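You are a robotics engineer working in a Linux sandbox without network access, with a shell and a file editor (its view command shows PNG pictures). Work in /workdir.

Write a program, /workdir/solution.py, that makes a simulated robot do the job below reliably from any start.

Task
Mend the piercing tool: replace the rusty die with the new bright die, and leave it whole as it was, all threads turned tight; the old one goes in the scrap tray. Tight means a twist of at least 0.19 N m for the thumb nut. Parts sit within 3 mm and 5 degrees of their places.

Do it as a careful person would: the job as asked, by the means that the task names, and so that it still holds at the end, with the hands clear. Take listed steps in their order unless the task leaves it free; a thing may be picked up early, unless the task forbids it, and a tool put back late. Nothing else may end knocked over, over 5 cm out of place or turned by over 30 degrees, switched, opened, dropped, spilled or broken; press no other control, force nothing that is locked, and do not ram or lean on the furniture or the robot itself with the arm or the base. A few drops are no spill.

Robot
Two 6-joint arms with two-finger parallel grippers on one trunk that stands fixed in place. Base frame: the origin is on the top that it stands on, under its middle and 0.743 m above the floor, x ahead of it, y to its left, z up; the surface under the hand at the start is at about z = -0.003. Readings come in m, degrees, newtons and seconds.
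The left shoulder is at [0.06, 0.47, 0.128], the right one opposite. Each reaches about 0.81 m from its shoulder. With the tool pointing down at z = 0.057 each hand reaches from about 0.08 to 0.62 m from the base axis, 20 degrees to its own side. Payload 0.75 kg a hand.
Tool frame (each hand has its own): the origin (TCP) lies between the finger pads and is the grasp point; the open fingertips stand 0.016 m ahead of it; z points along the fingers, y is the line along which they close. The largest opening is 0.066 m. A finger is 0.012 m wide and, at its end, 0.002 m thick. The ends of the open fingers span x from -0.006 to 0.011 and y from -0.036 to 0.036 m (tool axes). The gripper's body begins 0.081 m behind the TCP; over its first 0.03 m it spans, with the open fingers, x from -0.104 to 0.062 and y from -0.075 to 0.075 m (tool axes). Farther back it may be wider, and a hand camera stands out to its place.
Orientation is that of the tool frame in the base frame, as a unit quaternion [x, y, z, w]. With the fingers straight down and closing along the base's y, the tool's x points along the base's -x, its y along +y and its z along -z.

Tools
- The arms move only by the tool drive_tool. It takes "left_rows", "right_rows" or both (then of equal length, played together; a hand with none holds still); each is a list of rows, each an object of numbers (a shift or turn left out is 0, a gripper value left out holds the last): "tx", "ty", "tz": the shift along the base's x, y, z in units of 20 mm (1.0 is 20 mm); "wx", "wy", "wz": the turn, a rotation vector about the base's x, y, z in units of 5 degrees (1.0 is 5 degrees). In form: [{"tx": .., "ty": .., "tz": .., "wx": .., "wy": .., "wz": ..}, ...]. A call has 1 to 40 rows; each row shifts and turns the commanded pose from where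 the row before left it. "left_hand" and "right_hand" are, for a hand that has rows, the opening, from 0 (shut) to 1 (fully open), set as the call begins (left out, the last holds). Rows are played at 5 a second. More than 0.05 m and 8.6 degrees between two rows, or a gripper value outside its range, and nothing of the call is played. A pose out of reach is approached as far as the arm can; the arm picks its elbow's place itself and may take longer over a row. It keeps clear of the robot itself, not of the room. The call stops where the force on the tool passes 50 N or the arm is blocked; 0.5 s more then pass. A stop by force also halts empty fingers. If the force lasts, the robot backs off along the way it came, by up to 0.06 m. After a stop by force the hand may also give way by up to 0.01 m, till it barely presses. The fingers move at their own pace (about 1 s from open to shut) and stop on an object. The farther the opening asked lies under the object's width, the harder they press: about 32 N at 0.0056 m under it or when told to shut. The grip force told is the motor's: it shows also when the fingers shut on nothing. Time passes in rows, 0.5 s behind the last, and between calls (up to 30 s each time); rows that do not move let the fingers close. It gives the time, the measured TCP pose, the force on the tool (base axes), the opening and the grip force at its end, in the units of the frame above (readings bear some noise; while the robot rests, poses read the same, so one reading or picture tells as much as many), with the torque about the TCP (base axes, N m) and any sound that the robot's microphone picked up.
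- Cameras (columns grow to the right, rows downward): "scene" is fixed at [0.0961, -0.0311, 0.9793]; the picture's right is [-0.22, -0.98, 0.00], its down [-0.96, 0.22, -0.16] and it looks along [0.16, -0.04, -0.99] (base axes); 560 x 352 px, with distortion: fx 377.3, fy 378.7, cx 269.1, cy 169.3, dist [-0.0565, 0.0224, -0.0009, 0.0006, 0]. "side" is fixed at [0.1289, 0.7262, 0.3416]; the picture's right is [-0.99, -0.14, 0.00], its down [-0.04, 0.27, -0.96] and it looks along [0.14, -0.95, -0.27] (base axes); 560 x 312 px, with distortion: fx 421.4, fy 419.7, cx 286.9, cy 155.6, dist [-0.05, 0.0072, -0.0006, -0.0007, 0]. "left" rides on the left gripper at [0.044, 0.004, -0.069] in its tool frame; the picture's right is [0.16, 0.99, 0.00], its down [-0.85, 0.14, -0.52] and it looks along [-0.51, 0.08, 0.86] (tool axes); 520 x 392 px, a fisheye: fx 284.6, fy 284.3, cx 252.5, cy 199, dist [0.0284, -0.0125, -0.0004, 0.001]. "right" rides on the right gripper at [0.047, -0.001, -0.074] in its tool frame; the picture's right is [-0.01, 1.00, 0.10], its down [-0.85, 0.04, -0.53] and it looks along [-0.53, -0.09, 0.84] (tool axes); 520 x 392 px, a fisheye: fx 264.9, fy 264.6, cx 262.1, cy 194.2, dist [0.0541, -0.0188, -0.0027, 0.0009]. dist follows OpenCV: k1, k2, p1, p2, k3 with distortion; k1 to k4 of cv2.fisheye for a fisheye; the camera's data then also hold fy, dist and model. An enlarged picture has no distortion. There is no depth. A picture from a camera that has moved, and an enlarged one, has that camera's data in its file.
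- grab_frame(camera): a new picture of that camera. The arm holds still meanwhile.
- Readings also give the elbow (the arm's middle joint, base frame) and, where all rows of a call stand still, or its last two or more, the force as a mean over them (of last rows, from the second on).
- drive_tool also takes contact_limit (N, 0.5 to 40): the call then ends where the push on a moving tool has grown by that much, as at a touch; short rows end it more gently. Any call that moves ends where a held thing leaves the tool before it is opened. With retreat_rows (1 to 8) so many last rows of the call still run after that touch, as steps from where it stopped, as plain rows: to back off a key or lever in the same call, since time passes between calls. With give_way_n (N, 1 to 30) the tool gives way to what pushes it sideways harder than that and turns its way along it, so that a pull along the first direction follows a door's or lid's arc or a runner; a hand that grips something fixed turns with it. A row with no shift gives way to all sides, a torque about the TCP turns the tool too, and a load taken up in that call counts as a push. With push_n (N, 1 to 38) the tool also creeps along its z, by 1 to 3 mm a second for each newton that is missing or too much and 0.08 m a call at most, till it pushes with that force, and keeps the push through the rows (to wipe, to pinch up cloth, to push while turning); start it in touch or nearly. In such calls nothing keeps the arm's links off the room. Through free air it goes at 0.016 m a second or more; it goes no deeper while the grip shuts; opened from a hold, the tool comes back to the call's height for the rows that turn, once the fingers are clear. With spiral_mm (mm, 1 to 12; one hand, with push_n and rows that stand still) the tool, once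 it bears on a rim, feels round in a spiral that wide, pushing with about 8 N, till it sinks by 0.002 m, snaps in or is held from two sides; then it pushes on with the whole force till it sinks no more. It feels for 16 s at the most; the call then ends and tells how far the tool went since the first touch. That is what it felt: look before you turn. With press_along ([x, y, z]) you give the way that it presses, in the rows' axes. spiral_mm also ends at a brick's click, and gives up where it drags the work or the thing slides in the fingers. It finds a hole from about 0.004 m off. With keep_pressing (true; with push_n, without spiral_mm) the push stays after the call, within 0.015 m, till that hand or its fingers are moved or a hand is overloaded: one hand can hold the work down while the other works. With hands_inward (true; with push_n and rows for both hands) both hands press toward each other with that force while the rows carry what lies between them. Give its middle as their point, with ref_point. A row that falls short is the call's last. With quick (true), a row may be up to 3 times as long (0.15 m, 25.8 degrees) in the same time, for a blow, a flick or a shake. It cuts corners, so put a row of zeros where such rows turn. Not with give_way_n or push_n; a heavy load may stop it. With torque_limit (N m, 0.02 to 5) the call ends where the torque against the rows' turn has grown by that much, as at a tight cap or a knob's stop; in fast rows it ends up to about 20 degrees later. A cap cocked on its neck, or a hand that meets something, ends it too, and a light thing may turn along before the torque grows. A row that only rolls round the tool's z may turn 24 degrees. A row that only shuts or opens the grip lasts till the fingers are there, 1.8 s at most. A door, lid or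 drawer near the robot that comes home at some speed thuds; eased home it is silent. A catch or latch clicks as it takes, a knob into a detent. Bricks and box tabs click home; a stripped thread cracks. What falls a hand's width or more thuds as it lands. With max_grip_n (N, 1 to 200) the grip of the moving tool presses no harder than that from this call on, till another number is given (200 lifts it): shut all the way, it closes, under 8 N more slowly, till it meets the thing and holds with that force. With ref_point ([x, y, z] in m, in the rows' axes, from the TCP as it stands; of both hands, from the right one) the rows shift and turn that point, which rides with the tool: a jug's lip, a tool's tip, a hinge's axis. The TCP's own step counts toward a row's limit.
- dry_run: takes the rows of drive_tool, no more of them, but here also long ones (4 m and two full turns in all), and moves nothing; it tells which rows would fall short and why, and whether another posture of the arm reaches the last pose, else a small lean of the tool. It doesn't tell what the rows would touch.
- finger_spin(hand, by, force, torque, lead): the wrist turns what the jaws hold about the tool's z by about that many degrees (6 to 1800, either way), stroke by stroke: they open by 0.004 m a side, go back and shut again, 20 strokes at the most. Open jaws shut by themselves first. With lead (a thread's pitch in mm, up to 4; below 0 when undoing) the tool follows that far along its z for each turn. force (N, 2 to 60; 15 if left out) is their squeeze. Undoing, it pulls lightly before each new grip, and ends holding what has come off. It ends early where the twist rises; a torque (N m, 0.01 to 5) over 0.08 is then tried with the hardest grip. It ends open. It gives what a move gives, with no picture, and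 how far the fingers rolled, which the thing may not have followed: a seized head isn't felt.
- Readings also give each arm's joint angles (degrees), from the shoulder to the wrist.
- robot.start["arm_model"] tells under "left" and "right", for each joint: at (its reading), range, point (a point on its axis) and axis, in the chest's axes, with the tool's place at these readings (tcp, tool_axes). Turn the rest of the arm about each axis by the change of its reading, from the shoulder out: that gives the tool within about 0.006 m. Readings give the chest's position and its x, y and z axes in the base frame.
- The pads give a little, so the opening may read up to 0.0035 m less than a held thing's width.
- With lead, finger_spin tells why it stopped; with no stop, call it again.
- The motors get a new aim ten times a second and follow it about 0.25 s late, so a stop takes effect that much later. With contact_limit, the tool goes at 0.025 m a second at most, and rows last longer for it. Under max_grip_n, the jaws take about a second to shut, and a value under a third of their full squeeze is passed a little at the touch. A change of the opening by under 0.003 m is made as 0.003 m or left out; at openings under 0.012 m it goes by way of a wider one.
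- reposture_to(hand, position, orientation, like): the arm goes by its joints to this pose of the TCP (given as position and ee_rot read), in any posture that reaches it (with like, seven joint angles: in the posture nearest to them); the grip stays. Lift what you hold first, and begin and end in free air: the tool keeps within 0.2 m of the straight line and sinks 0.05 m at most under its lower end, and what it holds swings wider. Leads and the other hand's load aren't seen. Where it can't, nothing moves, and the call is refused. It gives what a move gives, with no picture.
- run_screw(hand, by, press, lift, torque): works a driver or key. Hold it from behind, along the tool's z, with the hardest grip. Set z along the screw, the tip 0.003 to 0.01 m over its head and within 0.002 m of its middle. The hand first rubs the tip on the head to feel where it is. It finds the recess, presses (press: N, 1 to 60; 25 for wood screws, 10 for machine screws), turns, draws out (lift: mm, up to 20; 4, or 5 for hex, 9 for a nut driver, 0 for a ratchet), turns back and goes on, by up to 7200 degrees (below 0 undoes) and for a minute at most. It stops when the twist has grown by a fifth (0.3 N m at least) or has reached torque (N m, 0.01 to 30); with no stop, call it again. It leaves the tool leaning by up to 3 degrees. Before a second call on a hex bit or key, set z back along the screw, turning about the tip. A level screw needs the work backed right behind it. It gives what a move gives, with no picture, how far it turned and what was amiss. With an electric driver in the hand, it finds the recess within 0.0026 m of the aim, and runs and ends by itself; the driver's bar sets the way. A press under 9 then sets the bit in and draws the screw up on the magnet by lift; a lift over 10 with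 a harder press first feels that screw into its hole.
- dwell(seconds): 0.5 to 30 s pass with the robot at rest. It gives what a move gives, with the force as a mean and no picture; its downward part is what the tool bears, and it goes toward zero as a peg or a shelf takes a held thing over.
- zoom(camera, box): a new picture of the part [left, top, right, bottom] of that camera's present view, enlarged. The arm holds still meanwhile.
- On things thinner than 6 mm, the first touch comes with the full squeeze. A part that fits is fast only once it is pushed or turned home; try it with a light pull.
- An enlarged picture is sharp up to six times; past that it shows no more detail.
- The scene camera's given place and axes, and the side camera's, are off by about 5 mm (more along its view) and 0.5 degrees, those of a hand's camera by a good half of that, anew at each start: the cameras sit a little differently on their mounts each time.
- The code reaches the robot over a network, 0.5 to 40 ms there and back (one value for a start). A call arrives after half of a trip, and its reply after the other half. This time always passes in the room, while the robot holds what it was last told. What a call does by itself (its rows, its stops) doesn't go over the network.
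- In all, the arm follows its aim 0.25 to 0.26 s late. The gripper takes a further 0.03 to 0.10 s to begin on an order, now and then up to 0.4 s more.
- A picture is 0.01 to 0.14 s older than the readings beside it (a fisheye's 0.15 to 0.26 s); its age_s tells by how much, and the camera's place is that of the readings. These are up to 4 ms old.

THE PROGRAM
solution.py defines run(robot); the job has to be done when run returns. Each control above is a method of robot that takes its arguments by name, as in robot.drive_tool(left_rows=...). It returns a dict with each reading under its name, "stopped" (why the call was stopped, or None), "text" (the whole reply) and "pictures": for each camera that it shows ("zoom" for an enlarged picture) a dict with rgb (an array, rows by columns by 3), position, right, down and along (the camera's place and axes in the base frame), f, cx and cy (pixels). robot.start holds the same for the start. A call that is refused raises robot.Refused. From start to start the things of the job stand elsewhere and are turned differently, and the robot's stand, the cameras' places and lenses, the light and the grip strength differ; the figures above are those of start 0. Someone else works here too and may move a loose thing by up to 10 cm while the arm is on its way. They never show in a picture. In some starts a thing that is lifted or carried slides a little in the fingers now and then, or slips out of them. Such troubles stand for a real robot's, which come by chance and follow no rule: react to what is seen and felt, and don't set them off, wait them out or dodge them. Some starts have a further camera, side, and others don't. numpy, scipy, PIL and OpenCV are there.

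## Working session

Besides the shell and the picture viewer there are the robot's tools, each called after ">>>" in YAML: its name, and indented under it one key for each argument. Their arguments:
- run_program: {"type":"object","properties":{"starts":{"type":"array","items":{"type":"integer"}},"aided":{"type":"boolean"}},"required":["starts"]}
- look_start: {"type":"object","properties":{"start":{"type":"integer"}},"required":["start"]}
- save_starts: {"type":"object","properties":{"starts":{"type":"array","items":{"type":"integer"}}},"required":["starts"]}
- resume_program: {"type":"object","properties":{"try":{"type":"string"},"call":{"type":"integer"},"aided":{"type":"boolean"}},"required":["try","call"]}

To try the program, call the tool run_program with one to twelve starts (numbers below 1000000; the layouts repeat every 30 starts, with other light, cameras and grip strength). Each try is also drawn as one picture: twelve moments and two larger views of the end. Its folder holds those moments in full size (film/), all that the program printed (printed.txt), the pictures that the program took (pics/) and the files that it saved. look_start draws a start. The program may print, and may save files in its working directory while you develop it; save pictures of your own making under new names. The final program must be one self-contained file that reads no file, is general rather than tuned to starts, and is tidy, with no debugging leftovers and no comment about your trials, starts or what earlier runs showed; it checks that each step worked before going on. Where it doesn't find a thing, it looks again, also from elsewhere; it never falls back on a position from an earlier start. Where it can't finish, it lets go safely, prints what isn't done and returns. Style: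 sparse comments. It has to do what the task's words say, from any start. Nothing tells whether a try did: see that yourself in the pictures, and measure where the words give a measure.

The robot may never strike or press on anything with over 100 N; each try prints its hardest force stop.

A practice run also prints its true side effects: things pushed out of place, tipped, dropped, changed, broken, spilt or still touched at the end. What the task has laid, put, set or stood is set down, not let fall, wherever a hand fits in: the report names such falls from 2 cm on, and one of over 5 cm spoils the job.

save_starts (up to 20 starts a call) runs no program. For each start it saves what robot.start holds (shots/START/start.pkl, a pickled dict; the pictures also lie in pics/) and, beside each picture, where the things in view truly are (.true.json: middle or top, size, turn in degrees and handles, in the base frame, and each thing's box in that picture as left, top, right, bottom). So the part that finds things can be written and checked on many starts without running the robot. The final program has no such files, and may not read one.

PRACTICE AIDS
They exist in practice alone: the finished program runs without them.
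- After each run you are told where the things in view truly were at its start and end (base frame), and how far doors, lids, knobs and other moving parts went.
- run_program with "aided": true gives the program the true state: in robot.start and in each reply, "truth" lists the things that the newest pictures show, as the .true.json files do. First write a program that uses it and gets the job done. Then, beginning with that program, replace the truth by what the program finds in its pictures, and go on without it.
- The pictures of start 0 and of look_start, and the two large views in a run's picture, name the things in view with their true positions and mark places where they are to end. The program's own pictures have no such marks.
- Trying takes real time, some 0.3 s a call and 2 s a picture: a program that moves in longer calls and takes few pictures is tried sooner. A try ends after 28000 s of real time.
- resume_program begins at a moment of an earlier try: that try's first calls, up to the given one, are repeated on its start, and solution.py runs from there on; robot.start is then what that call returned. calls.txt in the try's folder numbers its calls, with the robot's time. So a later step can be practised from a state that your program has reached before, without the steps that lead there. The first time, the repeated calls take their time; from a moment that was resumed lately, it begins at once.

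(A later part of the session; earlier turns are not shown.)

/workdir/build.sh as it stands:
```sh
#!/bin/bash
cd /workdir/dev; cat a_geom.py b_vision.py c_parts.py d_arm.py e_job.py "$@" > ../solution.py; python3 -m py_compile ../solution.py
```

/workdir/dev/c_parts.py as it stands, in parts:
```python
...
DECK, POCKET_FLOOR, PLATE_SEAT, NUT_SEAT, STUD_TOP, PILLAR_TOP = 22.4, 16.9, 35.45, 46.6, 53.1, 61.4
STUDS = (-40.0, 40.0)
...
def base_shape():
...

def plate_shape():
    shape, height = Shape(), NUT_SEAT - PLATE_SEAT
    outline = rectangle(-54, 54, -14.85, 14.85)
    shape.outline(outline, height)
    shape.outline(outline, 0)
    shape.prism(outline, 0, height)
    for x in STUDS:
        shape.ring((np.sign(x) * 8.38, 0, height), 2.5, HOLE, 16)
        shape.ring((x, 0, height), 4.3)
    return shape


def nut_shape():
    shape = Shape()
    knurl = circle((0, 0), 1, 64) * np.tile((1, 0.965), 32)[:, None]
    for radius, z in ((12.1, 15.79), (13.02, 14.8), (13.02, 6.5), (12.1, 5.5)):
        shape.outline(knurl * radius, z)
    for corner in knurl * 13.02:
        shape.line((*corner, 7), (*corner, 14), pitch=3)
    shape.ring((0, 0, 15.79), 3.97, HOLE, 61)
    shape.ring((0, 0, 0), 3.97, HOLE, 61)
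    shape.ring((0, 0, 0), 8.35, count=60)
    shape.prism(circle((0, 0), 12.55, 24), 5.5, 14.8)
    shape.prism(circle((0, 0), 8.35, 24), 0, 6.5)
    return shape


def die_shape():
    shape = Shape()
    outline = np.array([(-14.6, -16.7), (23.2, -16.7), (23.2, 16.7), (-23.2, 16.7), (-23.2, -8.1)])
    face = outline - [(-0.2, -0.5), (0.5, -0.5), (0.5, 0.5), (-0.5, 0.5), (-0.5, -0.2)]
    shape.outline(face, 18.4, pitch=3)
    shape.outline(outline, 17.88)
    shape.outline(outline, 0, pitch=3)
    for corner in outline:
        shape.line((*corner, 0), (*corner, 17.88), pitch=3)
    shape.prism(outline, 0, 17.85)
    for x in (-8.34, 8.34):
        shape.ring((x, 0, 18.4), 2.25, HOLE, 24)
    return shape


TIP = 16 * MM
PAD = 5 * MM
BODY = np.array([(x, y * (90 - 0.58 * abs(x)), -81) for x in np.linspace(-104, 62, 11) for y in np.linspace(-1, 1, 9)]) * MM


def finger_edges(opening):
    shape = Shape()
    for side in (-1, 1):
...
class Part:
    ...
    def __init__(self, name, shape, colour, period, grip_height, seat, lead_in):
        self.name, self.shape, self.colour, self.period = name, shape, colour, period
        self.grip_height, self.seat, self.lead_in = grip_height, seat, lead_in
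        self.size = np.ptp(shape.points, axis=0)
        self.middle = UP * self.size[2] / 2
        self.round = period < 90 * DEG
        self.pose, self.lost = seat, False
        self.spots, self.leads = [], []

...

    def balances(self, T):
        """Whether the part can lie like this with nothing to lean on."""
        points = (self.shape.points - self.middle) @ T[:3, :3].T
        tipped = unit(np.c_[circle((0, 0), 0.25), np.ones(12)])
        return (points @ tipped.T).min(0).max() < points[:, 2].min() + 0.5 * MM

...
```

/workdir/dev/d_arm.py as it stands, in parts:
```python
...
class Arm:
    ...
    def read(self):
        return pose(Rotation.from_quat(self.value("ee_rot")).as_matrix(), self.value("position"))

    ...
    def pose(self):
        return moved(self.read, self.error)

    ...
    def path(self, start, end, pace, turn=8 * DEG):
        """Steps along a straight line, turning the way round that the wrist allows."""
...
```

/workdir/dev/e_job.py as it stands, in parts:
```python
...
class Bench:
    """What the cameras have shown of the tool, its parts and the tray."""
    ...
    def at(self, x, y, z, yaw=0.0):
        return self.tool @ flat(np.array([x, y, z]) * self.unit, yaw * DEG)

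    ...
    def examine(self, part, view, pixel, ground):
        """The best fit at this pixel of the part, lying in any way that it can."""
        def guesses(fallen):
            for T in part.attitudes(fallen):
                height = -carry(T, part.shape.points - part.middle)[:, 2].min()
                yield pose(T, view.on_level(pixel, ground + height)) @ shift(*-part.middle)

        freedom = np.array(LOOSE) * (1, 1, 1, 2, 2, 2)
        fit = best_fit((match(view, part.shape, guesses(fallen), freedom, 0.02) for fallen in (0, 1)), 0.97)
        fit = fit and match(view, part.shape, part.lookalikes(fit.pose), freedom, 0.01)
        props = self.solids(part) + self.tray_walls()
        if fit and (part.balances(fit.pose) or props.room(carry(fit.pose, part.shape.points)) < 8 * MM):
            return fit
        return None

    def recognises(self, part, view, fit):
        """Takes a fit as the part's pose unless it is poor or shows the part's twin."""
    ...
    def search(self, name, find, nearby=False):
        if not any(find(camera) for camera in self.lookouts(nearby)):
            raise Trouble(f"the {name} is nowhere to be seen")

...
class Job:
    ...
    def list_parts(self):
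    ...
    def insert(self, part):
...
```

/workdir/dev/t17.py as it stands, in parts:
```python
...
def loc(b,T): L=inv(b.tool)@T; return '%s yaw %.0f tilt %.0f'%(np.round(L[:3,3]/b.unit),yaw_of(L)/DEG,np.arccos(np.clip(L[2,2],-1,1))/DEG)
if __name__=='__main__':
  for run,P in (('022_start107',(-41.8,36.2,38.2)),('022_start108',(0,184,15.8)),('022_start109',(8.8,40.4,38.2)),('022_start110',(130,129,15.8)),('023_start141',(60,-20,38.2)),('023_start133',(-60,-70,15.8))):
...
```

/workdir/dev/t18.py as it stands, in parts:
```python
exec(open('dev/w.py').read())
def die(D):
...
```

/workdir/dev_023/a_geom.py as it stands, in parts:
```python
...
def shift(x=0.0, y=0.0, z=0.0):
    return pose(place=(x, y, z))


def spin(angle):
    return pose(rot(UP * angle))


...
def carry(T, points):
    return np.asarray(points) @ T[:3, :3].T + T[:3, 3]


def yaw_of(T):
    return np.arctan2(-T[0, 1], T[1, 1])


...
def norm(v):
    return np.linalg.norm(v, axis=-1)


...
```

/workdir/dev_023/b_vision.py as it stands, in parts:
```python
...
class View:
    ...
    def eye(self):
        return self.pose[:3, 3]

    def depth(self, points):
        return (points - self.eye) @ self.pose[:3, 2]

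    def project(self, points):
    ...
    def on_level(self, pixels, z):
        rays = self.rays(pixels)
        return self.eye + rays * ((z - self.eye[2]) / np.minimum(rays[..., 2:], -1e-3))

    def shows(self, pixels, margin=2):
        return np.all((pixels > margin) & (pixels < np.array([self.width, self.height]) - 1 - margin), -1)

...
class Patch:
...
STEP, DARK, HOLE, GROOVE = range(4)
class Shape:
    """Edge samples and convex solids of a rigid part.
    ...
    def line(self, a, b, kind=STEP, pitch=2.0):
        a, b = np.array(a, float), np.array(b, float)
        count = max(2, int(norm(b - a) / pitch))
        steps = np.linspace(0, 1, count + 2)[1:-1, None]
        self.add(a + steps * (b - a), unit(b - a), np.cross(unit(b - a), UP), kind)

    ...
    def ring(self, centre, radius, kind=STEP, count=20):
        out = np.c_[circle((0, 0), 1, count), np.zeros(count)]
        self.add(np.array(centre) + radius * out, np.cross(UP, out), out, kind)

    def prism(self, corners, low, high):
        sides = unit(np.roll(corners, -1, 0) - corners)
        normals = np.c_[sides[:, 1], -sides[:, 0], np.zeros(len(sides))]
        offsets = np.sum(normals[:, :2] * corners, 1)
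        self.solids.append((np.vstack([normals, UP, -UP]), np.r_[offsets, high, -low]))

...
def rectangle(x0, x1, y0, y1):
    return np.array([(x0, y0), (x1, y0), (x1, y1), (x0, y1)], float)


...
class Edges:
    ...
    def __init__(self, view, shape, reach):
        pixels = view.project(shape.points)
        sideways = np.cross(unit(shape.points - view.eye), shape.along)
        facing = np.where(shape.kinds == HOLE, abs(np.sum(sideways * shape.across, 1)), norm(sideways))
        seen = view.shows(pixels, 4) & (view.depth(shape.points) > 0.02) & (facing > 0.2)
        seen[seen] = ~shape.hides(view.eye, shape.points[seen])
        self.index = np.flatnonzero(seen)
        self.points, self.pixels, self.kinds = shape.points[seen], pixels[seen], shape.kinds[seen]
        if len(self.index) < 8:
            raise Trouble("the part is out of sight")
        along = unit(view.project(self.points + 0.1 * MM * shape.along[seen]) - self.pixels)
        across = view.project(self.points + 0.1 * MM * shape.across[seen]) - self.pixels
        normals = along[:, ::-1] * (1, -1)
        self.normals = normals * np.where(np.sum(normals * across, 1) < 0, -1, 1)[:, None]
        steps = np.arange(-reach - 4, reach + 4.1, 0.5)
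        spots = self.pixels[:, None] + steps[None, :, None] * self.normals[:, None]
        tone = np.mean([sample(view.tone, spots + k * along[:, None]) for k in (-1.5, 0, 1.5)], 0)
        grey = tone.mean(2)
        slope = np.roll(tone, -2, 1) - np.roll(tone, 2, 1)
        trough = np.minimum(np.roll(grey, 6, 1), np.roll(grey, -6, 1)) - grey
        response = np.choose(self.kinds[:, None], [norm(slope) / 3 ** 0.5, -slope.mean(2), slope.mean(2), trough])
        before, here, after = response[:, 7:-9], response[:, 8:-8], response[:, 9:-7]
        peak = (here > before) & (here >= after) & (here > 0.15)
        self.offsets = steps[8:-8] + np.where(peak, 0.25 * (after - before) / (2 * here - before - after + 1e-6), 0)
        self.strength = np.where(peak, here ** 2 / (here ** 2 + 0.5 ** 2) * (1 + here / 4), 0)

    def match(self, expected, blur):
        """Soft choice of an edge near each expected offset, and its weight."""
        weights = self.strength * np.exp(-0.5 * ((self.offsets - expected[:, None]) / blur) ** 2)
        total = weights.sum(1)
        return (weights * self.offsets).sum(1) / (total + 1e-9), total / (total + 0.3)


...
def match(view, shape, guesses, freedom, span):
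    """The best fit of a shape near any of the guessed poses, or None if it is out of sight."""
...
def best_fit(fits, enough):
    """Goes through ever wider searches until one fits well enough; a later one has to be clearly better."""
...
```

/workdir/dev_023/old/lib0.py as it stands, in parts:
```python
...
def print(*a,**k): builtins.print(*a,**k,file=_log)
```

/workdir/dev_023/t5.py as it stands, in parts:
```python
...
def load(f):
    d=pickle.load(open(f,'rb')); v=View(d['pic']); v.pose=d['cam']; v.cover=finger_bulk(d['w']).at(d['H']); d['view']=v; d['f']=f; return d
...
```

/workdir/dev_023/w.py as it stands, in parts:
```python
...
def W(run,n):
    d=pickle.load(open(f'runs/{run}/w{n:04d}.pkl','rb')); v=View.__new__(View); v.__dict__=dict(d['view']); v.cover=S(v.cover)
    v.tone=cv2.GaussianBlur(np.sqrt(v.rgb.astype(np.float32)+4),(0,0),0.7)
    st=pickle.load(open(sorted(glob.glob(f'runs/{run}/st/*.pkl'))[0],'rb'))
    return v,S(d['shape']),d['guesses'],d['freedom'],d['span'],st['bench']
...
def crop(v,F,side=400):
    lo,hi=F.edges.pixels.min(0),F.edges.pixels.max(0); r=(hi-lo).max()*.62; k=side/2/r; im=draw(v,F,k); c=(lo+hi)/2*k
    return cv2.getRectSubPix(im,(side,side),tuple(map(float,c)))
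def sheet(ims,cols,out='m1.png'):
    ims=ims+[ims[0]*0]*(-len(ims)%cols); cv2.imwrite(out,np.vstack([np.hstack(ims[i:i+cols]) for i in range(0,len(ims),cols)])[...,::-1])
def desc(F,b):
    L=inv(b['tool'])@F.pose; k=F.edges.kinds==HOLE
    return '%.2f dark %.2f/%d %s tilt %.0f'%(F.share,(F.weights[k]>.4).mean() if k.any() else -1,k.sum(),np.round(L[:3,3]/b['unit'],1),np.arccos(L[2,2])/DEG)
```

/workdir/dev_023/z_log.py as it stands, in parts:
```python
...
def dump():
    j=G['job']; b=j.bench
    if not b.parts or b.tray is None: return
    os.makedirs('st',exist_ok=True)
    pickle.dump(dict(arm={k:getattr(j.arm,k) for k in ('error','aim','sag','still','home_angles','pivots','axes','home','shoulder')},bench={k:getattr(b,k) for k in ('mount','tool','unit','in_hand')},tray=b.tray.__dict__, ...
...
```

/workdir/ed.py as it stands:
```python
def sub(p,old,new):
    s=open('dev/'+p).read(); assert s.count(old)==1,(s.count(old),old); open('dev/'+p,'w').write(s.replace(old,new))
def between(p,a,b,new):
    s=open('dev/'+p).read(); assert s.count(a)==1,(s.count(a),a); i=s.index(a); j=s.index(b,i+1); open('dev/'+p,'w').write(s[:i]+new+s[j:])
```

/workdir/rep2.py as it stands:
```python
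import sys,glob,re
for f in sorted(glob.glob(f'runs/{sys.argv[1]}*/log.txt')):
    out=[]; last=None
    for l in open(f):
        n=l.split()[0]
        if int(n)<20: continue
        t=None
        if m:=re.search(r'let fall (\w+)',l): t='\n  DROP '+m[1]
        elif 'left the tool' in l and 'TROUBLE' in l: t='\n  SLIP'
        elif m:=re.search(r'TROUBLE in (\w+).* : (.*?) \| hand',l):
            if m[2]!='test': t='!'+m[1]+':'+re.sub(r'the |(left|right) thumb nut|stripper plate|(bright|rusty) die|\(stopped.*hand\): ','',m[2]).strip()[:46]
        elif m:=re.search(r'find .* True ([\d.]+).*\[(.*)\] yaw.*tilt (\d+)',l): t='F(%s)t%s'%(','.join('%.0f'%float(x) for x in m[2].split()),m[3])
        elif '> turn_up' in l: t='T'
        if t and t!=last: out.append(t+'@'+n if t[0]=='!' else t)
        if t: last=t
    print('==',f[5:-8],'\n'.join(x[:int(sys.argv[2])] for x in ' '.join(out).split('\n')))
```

```bash
cd /workdir && ls runs/025_start101 runs/025_start101/* | head -60; diff -r dev_023 dev | head -5; for r in runs/024*; do echo $r $(ls $r/w*.pkl 2>/dev/null | wc -l); done; python3 rep2.py 024 400
```

```text
runs/025_start101/a.png
runs/025_start101/b.png
runs/025_start101/c.png
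runs/025_start101/calls.txt
runs/025_start101/film.png
runs/025_start101/printed.txt
runs/025_start101/solution.py

runs/025_start101:
a.png
b.png
c.png
calls.txt
film
film.png
pics
printed.txt
solution.py

runs/025_start101/film:
00_0s.png
01_18s.png
02_29s.png
03_36s.png
04_52s.png
05_64s.png
06_79s.png
07_89s.png
08_100s.png
09_106s.png
10_122s.png
11_130s.png

runs/025_start101/pics:
134_right.json
134_right.png
135_zoom.json
135_zoom.png
136_zoom.json
136_zoom.png
diff -r dev_023/c_parts.py dev/c_parts.py
112c112
<     """A loose part: where it is (None while that is unknown) and where it belongs."""
---
>     """A loose part: where it is, or was before it got lost, and where it belongs."""
runs/024_start101 24
runs/024_start102 17
runs/024_start104 98
runs/024_start107 17
runs/024_start108 63
runs/024_start109 40
runs/024_start110 84
runs/024_start90 54
== 024_start101 
  DROP left F(-18,40,39)t179 !settle:hand does not get to its place@114 !take:fingers do not get round@114 F(-23,44,40)t178 !settle:hand does not get to its place@141 !take:fingers do not get round@141 F(-21,43,45)t178 !settle:hand does not get to its place@202 !take:fingers do not get round@202 !take:is nowhere to be seen@241 F(-21,45,47)t178 !settle:hand does not get to its place@272 !take:finge
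== 024_start102 
  DROP left F(49,79,6)t46 T F(172,-74,1)t0 
  DROP right F(-1,147,15)t179 T F(169,-64,13)t89 !take:is not where it was@333 F(150,-73,13)t90 T F(169,-77,1)t0 
  DROP stripper F(-69,-99,-0)t0 
  DROP rusty F(-5,1,42)t179 
  DROP bright F(108,-174,26)t90 T F(92,-111,-0)t1
== 024_start104 
  DROP left F(-23,87,0)t0 
  DROP right F(-4,144,12)t89 T F(84,-115,6)t47 T F(87,-110,-1)t3 
  DROP stripper F(-34,-147,9)t179 T F(92,-125,10)t175 T F(92,-160,8)t176 T F(129,-108,8)t175 T F(130,-108,8)t174 T F(129,-109,8)t176 T F(94,-154,9)t177 T F(103,-114,9)t177 T F(93,-161,8)t176 T F(99,-71,6)t174 T F(127,-86,-6)t11 
  DROP rusty F(52,-153,20)t179 !take:does not keep its place@829 F(50,-156,18)t179 !take:does not keep its place@850 F(180,-2,24)t159 !settle:hand does not get to its place@875 !take:fingers missed@877 F(175,-11,19)t95 !take:is not where it was@900 F(54,-151,1)t0 
  DROP bright F(131,-30,19)t176 T F(77,-113,25)t90 T F(86,-112,15)t176 T F(92,-112,24)t88 T F(86,-115,16)t176 T F(-5,102,18)t96 !take:is not where it was@1212 F(-36,44,40)t169 !take:is not where it was@1235 F(-0,47,46)t137 !take:does not keep its place@1263 F(77,-111,30)t88 !settle:hand does not get to its place@1299 !take:fingers do not get round@1299 F(94,-100,28)t89 !settle:hand does not get to
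== 024_start107 
  DROP left F(-26,5,48)t2 
  DROP right F(39,34,39)t179 T F(66,-124,1)t1 
  DROP stripper F(-4,-131,11)t178 T F(119,-150,-2)t3 
  DROP rusty F(-18,-113,1)t0 
  DROP bright F(62,125,25)t88 !take:fingers missed@539 F(49,33,85)t128 !choose:hand cannot get at@554 F(68,121,19)t89 T F(94,-112,-7)t4
== 024_start108 
  DROP left F(25,11,24)t6 !take:is not where it was@103 !take:is nowhere to be seen@149 F(3,19,49)t176 !take:is not where it was@198 F(7,15,50)t177 T F(79,-118,12)t91 !take:is not where it was@293 F(79,-119,13)t90 T F(88,-115,-1)t0 
  DROP right F(35,98,17)t179 T F(72,-115,13)t90 T F(92,-115,-0)t0 
  DROP stripper F(21,-92,6)t172 T F(140,-104,-6)t4 
  DROP rusty F(-13,-112,1)t0 
  DROP bright F(112,108,23)t179 T F(102,-111,26)t90 T F(88,-118,0)t0
== 024_start109 
  DROP left F(51,123,5)t46 T F(170,-72,-1)t4 
  DROP right F(-7,113,-0)t0 
  DROP stripper F(-3,-117,9)t179 !choose:hand cannot get at@363 F(-3,-117,10)t179 !choose:hand cannot get at@383 F(242,244,6)t171 !take:does not keep its place@423 F(201,274,7)t170 !take:is not where it was@444 F(-3,-118,8)t178 !choose:hand cannot get at@493 F(-3,-118,8)t178 !choose:hand cannot get at@513 !take:is nowhere to be seen@554 F(-2,-115,-5)t4 !choose:hand cannot get at@580 F(-2,-115,-5)t
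== 024_start110 
  DROP left F(-33,20,36)t89 !take:is not where it was@101 F(-33,19,36)t89 !take:is not where it was@115 F(105,312,12)t117 !take:is not where it was@133 F(71,328,8)t59 !take:is not where it was@155 !take:is nowhere to be seen@206 F(-32,16,43)t89 T F(170,-66,2)t0 
  DROP right F(44,31,36)t89 T F(191,49,12)t90 T F(167,-66,-2)t4 
  DROP stripper F(-20,-70,3)t169 !settle:hand does not get to its place@551 !take:fingers do not get round@551 F(-21,-72,10)t179 T F(170,-75,-3)t5 
  DROP rusty F(-130,9,0)t0 
  DROP bright F(-2,168,19)t179 T F(178,-72,33)t86 !settle:a move ended early force on tool passed its li@817 !take:fingers do not get round@817 F(170,-67,12)t89 !settle:a move ended early force on tool passed its li@835 !take:fingers do not get round@835 F(162,-81,24)t95 !take:is not where it was@850 F(22,-26,43)t165 !take:is not where it was@866 F(18,-38,51)t89 !take:fingers missed@894 F(7,-1,47)
== 024_start90 
  DROP left F(-40,-0,54)t0 
  DROP right F(47,114,-1)t0 
  DROP stripper F(0,-149,8)t178 T F(78,-122,10)t177 !take:is not where it was@375 F(133,-152,8)t177 T F(45,-132,9)t175 T F(134,-94,8)t175 T F(45,-95,13)t90 T F(91,-115,8)t80 T F(87,-114,8)t80 T F(89,-115,8)t80 T F(85,-104,11)t100 T F(93,-112,8)t82 T F(89,-110,8)t79 T F(88,-110,7)t80 T F(88,-119,9)t80 T F(86,-104,10)t97 T F(94,-112,10)t83 T F(90,-116,12)t83 T F(88,-115,8)t80 T F(83,-105,11)t99 T F(
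```

View /workdir/start0/pics/000_scene.png

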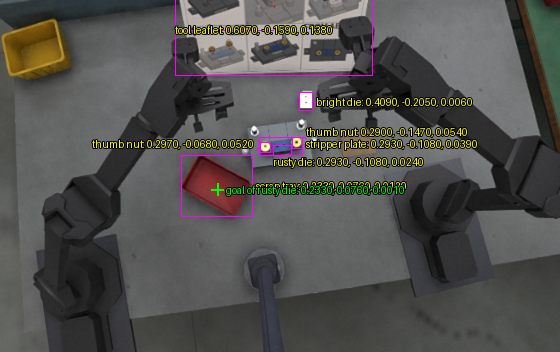

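```bash
cd /workdir && cp -r dev dev_024 && cat > /tmp/e1.py <<'EOF'
import sys; sys.path.insert(0,'/workdir')
from ed import *
between('c_parts.py','def plate_shape','def nut_shape','''def plate_shape():
    shape, height = Shape(), NUT_SEAT - PLATE_SEAT
    outline = rectangle(-54, 54, -14.85, 14.85)
    shape.prism(outline, 0, height)
    for z in (0, height):
        shape.outline(outline, z)
        for x in STUDS:
            shape.ring((np.sign(x) * 8.38, 0, z), 2.5, HOLE, 16)
            shape.ring((x, 0, z), 4.3)
    return shape


''')
between('c_parts.py','    shape.outline(face, 18.4, pitch=3)','TIP = 16','''    shape.prism(outline, 0, 17.85)
    for corner in outline:
        shape.line((*corner, 0), (*corner, 17.88), pitch=1.5)
    for face_level, edge_level in ((18.4, 17.88), (0, 0)):
        shape.outline(face, face_level, pitch=3)
        shape.outline(outline, edge_level)
        shape.line((*outline[0], edge_level), (*outline[-1], edge_level), pitch=1.5)
        for x in (-8.34, 8.34):
            shape.ring((x, 0, face_level), 2.25, HOLE, 24)
    return shape


''')
between('c_parts.py','        self.pose, self.lost = seat, False','    def balances','''        self.flips = [self.turned(np.eye(4), pose(rot(axis * np.pi))) for axis in np.eye(3)]
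        self.symmetries = [spin(k * period) for k in range(round(2 * np.pi / period))]
        if len(self.symmetries) == 2:
            self.symmetries += self.flips[:2]
        self.pose, self.lost = seat, False
        self.spots, self.leads, self.tried = [], [], []

    @property
    def place(self):
        return carry(self.pose, self.middle)

    @property
    def upright(self):
        return self.pose[2, 2] > np.cos(35 * DEG)

    def turn_to(self, T):
        return norm(gap(T, self.pose)[3:])

    def seen_at(self, T):
        """Takes a measured pose; a symmetric part is held to have turned as little as possible."""
        self.pose, self.lost = min((T @ same for same in self.symmetries), key=self.turn_to), False

    def drift(self, before):
        """The motion from an earlier pose to the present one, without a round part's turn about its axis."""
        return self.pose @ inv(before @ spin(self.round * yaw_of(inv(before) @ self.pose)))

    def turned(self, T, turn):
        return T @ shift(*self.middle) @ turn @ shift(*-self.middle)

    def all_ways(self, T):
        count = int(self.period / ((2 if self.round else 6) * DEG))
        return [T @ spin(self.period * k / count) for k in range(count)]

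    def lookalikes(self, T):
        """Groups of poses that are easily taken for this one, the most upright first."""
        poses = sorted([T] + [T @ flip for flip in self.flips[:1 if self.round else 3]], key=lambda P: -round(P[2, 2]))
        return [self.all_ways(P) if self.round else [P] for P in poses]

''')
sub('b_vision.py','''        facing = np.where(shape.kinds == HOLE, abs(np.sum(sideways * shape.across, 1)), norm(sideways))
        seen = view.shows(pixels, 4) & (view.depth(shape.points) > 0.02) & (facing > 0.2)
''','''        facing = np.where(shape.kinds == HOLE, abs(np.sum(sideways * shape.across, 1)) > 0.4, norm(sideways) > 0.2)
        seen = view.shows(pixels, 4) & (view.depth(shape.points) > 0.02) & facing
''')
sub('e_job.py','''        fit = fit and match(view, part.shape, part.lookalikes(fit.pose), freedom, 0.01)
''','''        fit = fit and best_fit((match(view, part.shape, alike, freedom, 0.01) for alike in part.lookalikes(fit.pose)), 1)
''')
EOF
python3 /tmp/e1.py && cat > dev/t19.py <<'EOF'
exec(open('dev/w.py').read())
from multiprocessing import Pool
cv2.setNumThreads(1)
def cases():
    out=[]
    for f in sorted(glob.glob('runs/02[1-4]*/log.txt')):
        run=f.split('/')[1]; L=open(f).read().split('\n')
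        for i,l in enumerate(L):
            m=re.search(r'weak .* g(\d+) ',l)
            if m and int(m[1])>300:
                nxt=next((x for x in L[i:] if re.search(r' (find|sight) ',x)),None)
                if nxt and ' find ' in nxt:
                    name=re.search(r'find (.*?) (True|False)',nxt)[1]
                    out.append((run,int(l.split()[0]),name))
    return sorted(set(out))
def setup(run,n,name):
    v,sh,guesses,fr,span,b=W(run,n)
    k=max([int(f.split('/')[-1][:-4]) for f in glob.glob(f'runs/{run}/st/*.pkl') if int(f.split('/')[-1][:-4])<=n],default=None)
    if k is None: k=min(int(f.split('/')[-1][:-4]) for f in glob.glob(f'runs/{run}/st/*.pkl'))
    st=pickle.load(open(f'runs/{run}/st/{k}.pkl','rb'))
    j=Job.__new__(Job); j.bench=B=Bench.__new__(Bench); B.__dict__.update(st['bench']); B.held=None; B.base=base_shape().at(np.eye(4),B.unit); j.list_parts()
    B.tray=Patch.__new__(Patch); B.tray.__dict__=st['tray']
    for p,T in zip(B.parts,st['poses']):
        if T is None: p.lost=True
        else: p.pose=T
    part=next(p for p in B.parts if p.name==name)
    g=guesses[0]; mid=carry(g,part.middle); pixel=v.project(mid); place=mid
    for _ in range(3):
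        ground=B.ground(place,part); place=v.on_level(pixel,ground+.7*part.size[2])
    return v,B,part,pixel,ground,b
def one(c):
    try: v,B,part,pixel,ground,b=setup(*c)
    except Exception as e: return c,None,repr(e)
    t=time.time(); F=B.examine(part,v,pixel,ground); t=time.time()-t
    ok=B.recognises(part,v,F)
    im=crop(v,F,230) if F else cv2.resize(v.rgb,(230,230))
    txt='%s %.2f t%.0f'%('OK' if ok else 'no',F.share,np.arccos(np.clip((part.pose if ok else F.pose)[2,2],-1,1))/DEG) if F else 'none'
    cv2.putText(im,'%s %d'%(c[0].replace('_start','_'),c[1]),(2,12),0,.45,(255,255,0),1,cv2.LINE_AA); cv2.putText(im,txt,(2,225),0,.55,(255,255,0),1,cv2.LINE_AA)
    return c,im,txt
if __name__=='__main__':
    C=[c for c in cases() if re.search(sys.argv[1],c[2])]
    print(len(C))
    with Pool() as P: R=P.map(one,C,1)
    pickle.dump(R,open('/tmp/R.pkl','wb'))
    print([r[2] for r in R if r[1] is None][:3])
    ims=[r[1] for r in R if r[1] is not None and r[2].startswith('OK')]; print(len(ims))
    sheet(ims[:48],8)
EOF
nproc; time OMP_NUM_THREADS=1 OPENBLAS_NUM_THREADS=1 python3 dev/t19.py 'die'
```

```text
2
126
[]
76
real	6m35.212s
user	12m56.554s
sys	0m0.770s
```

View /workdir/m1.png

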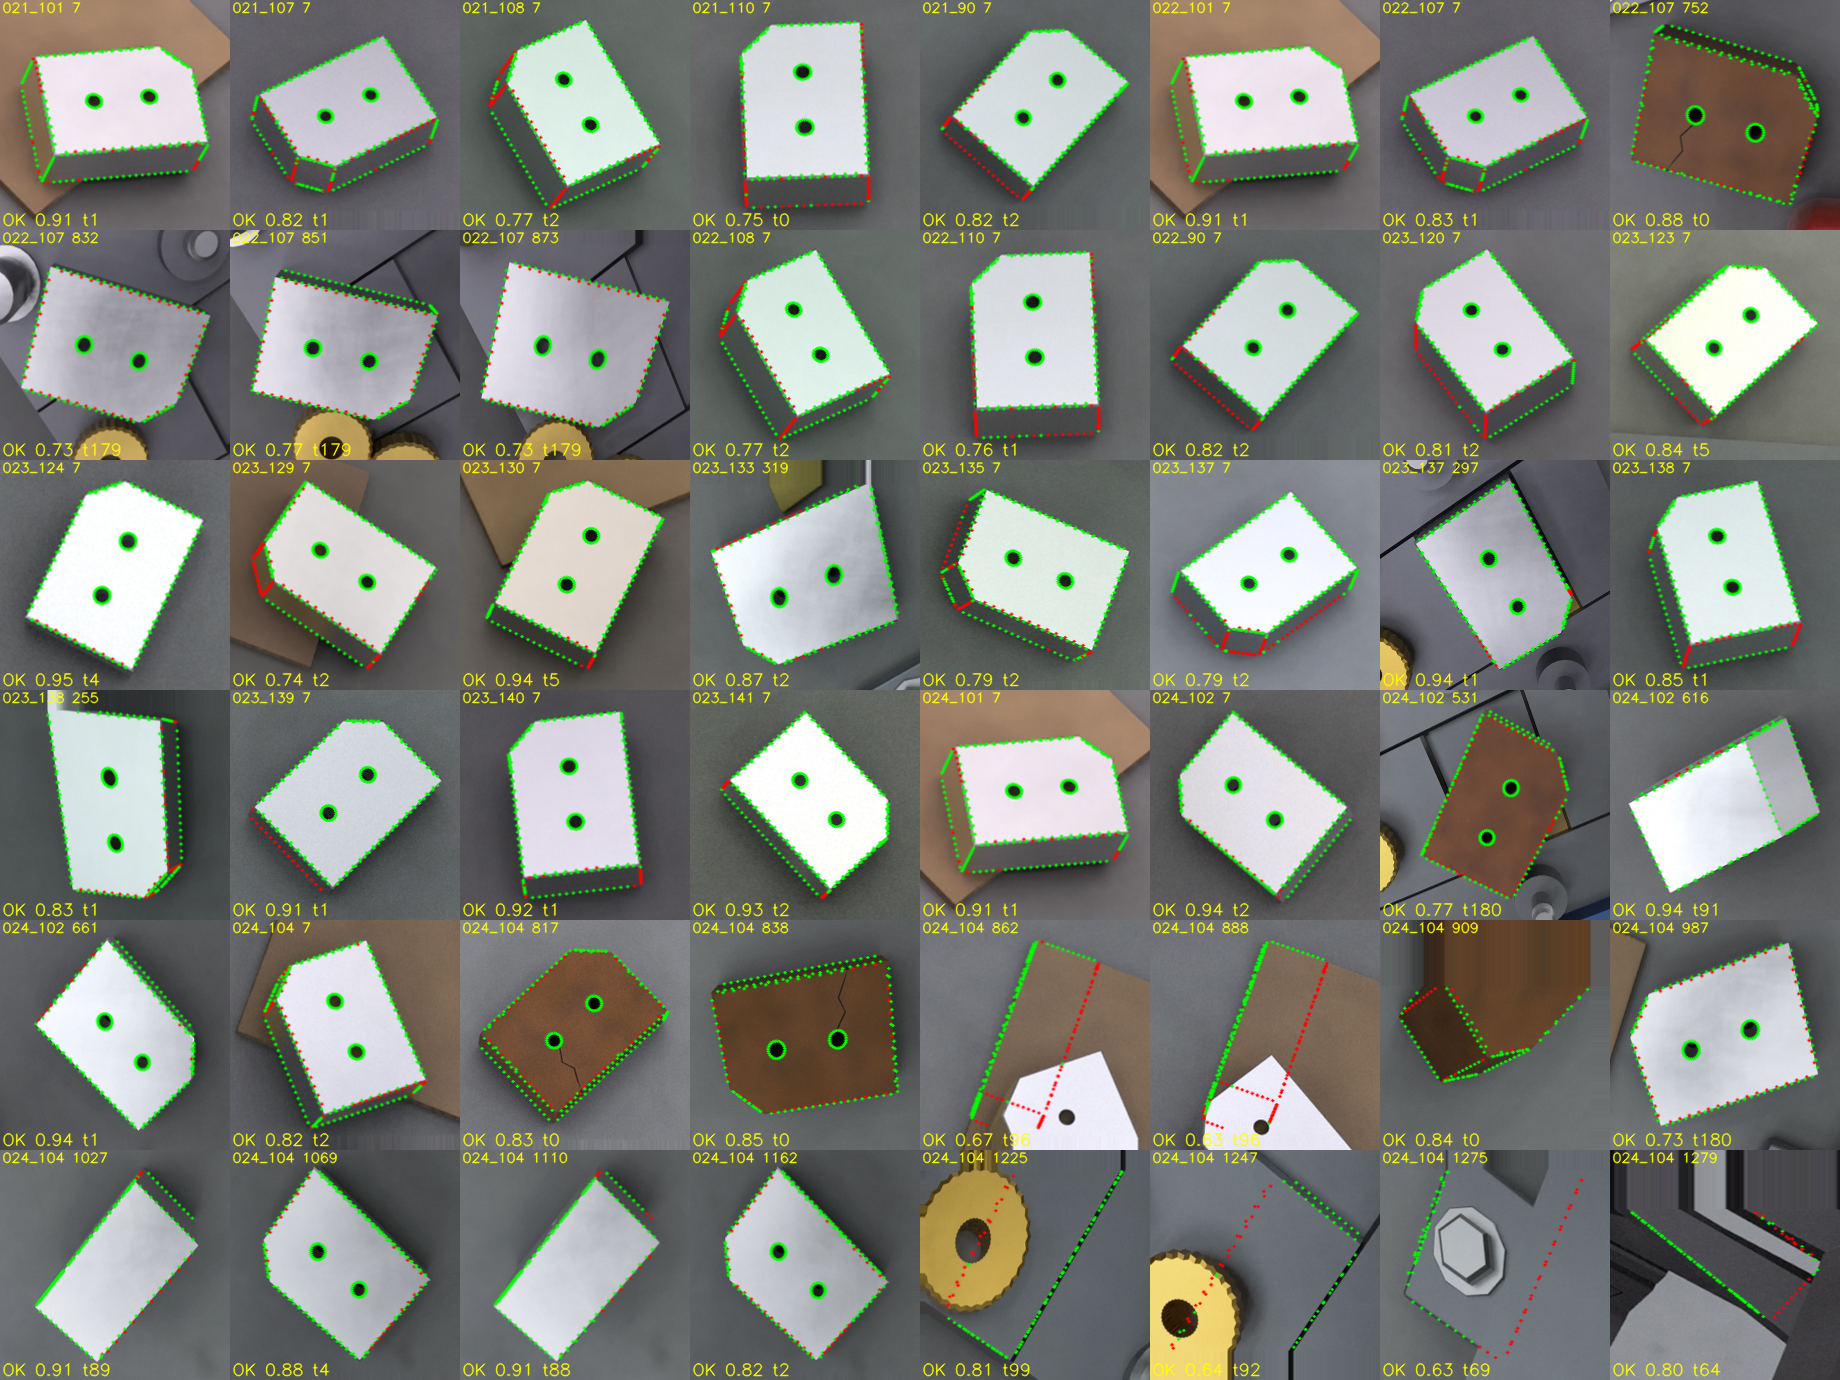

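```bash
cd /workdir && cat > /tmp/s.py <<'EOF'
exec(open('dev/w.py').read())
R=pickle.load(open('/tmp/R.pkl','rb'))
ims=[r[1] for r in R if r[1] is not None and r[2].startswith('OK')][48:]
no=[cv2.resize(r[1],(230,230)) for r in R if r[1] is not None and not r[2].startswith('OK')]
sheet(ims,7)
sheet([cv2.resize(i,(150,150),interpolation=cv2.INTER_AREA) for i in no],10,'m2.png')
EOF
python3 /tmp/s.py
```

```text
(no output)
```

View /workdir/m1.png

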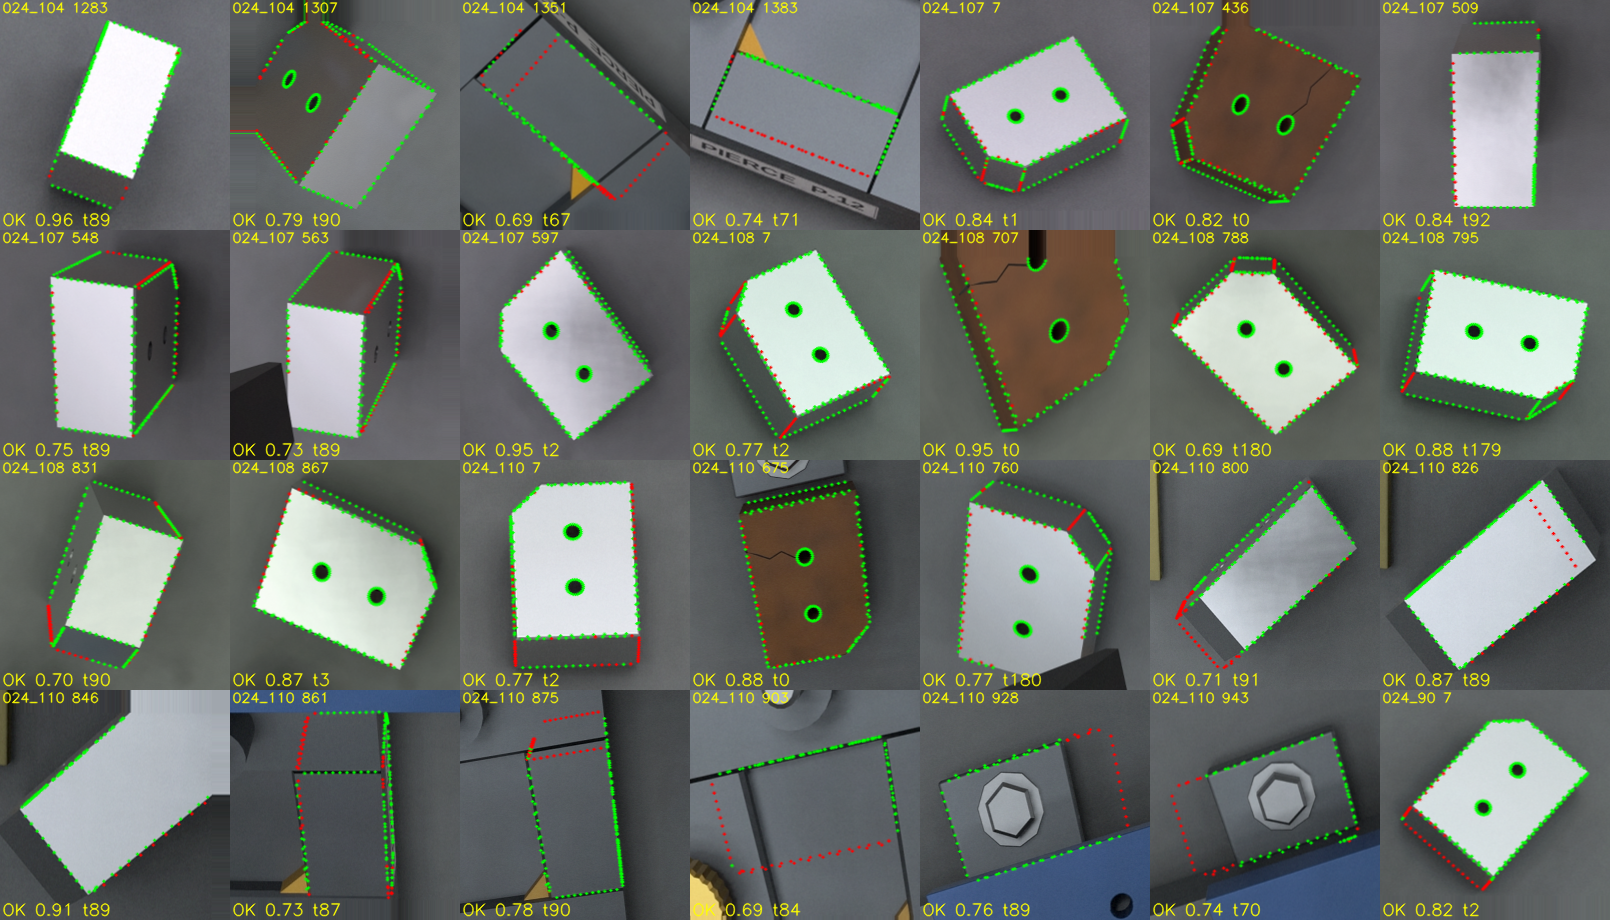

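View /workdir/m2.png

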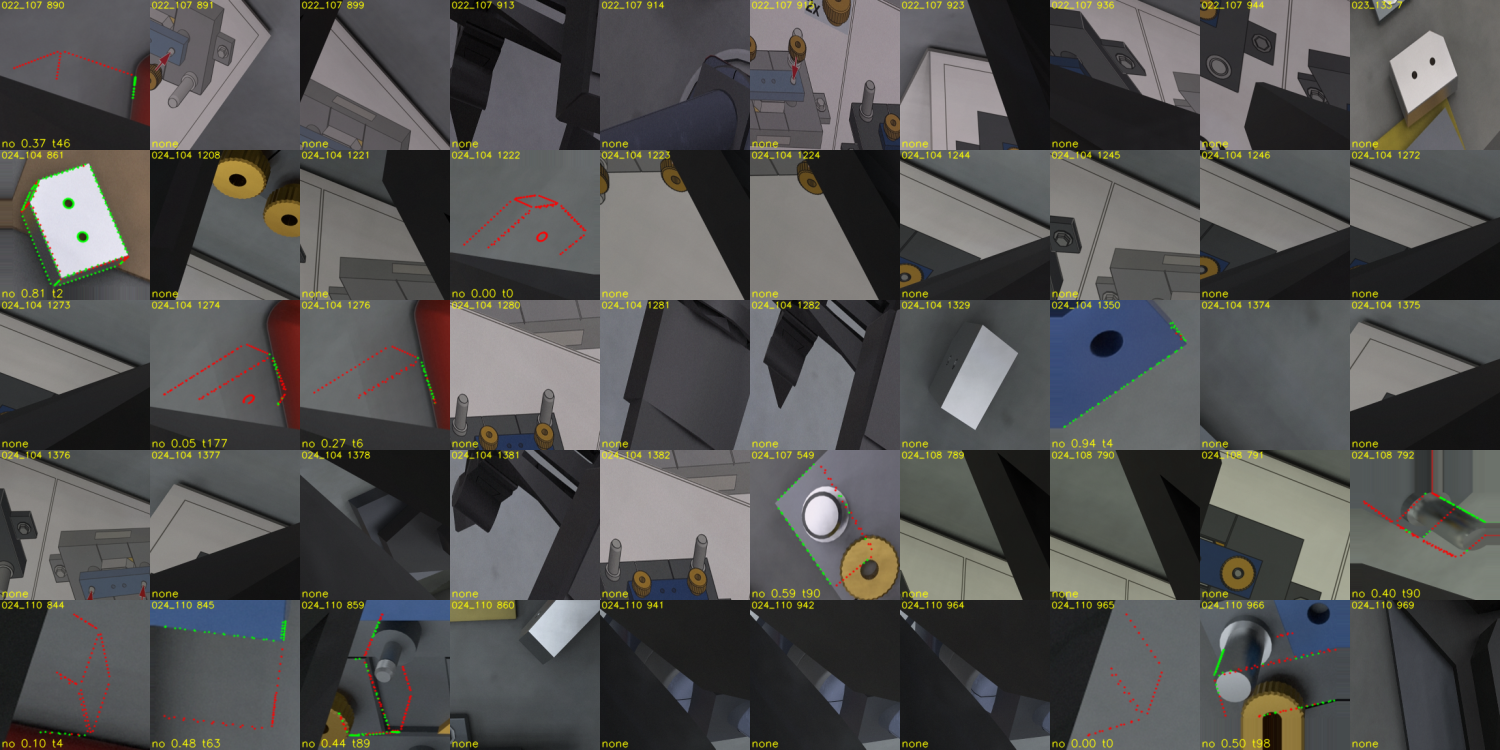

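```bash
cd /workdir && python3 - <<'EOF'
import sys; sys.path.insert(0,'/workdir')
from ed import *
sub('c_parts.py',"shape.line((*corner, 0), (*corner, 17.88), pitch=1.5)","shape.line((*corner, 0), (*corner, 17.88), pitch=3)")
EOF
grep -n "bright" runs/023_start133/log.txt | head -12; cat > dev/t20.py <<'EOF'
__name__='x'
exec(open('dev/t19.py').read())
ims=[]
_m=match
def match(view,shape,guesses,*a):
    guesses=list(guesses); F=_m(view,shape,guesses,*a); print('  ',len(guesses),desc(F,b) if F else None, part.balances(F.pose) if F else '')
    if F: ims.append(crop(view,F,260))
    return F
for c in [('023_start133',7,'bright die'),('024_start104',1329,'bright die'),('024_start110',826,'bright die')]:
    v,B,part,pixel,ground,b=setup(*c); print(c,ground)
    F=B.examine(part,v,pixel,ground)
sheet(ims,6)
EOF
python3 dev/t20.py
```

```text
4:   7     6   find bright die True 0.93/212 h1.00 g1179 10.3s sat 0.03 [148.9  10.3   1.2] yaw -91.7 tilt 10.3
142: 291   317  > take bright die
143: 292   317   choose bright die [144.6  10.9  25.2] yaw 88.3 tilt 169.7 open 47
144: 296   322   sight bright die True 0.93/207 h1.00 g3 0.1s sat 0.07 [149.6  11.9   1.7] yaw -91.7 tilt 8.0
146: 301   326   sight bright die True 0.92/192 h1.00 g3 0.1s sat 0.07 [149.9  11.7   1.6] yaw -91.8 tilt 8.8
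150: 307   331  > insert bright die
151: 309   332   sight bright die True 0.98/175 h1.00 g3 0.1s sat 0.07 [149.6  11.1   9.5] yaw -91.5 tilt 9.0 in hand [ 0.01  0.03 27.09] [-0.16  0.12]
153: 310   334   !! TROUBLE in insert bright die : a move ended early (stopped in row 7 (right hand): the held thing left the tool; the commanded pose is now the measured one) | hand [143.3  12.2 105.7] yaw 88.1 tilt 171.4 w 0.0
155: 313   336  > take bright die
157: 319   340   find bright die True 0.88/170 h1.00 g1179 5.5s sat 0.07 [142.5  25.8   1.5] yaw -100.0 tilt 3.0
158: 320   340   choose bright die [142.1  27.   25.9] yaw 80.0 tilt 177.0 open 47
159: 323   348   sight bright die True 0.87/182 h1.00 g3 0.1s sat 0.07 [142.8  27.3  -0. ] yaw -100.0 tilt 0.6
('023_start133', 7, 'bright die') -0.004
   59 0.95 dark 1.00/48 [149.   10.3   1.5] tilt 10 False
   1179 0.93 dark 1.00/48 [149.3   9.9   3.2] tilt 10 False
   1 0.94 dark 1.00/48 [149.1  10.2   1.9] tilt 10 False
   1 0.74 dark 1.00/48 [149.   10.3   1.4] tilt 10 False
   1 0.77 dark 1.00/48 [145.9  10.6  19.8] tilt 169 False
   1 0.83 dark 1.00/48 [145.9  10.5  20. ] tilt 169 False
('024_start104', 1329, 'bright die') -0.004
   59 0.10 dark 0.00/48 [ 84.8 -92.2   0.3] tilt 13 False
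   1179 0.82 dark -1.00/0 [  69.2 -101.4   27.4] tilt 107 False
   1 0.80 dark -1.00/0 [  69.2 -101.6   27.4] tilt 107 False
   1 0.71 dark -1.00/0 [ 85.9 -95.4  22.2] tilt 73 False
   1 0.77 dark -1.00/0 [ 85.7 -97.3  21. ] tilt 73 False
   1 0.85 dark -1.00/0 [ 68.6 -99.3  26. ] tilt 107 False
('024_start110', 826, 'bright die') -0.004
   59 0.15 dark 0.00/48 [154.5 -74.7   0.3] tilt 2 True
   1179 0.83 dark -1.00/0 [169.  -65.5  13.9] tilt 89 True
   1 0.82 dark -1.00/0 [168.8 -65.3  12.9] tilt 89 True
   1 0.67 dark -1.00/0 [157.  -78.8  13.5] tilt 91 True
   1 0.68 dark -1.00/0 [156.2 -78.   12.9] tilt 91 True
   1 0.90 dark -1.00/0 [170.1 -66.7  12.4] tilt 89 True
```

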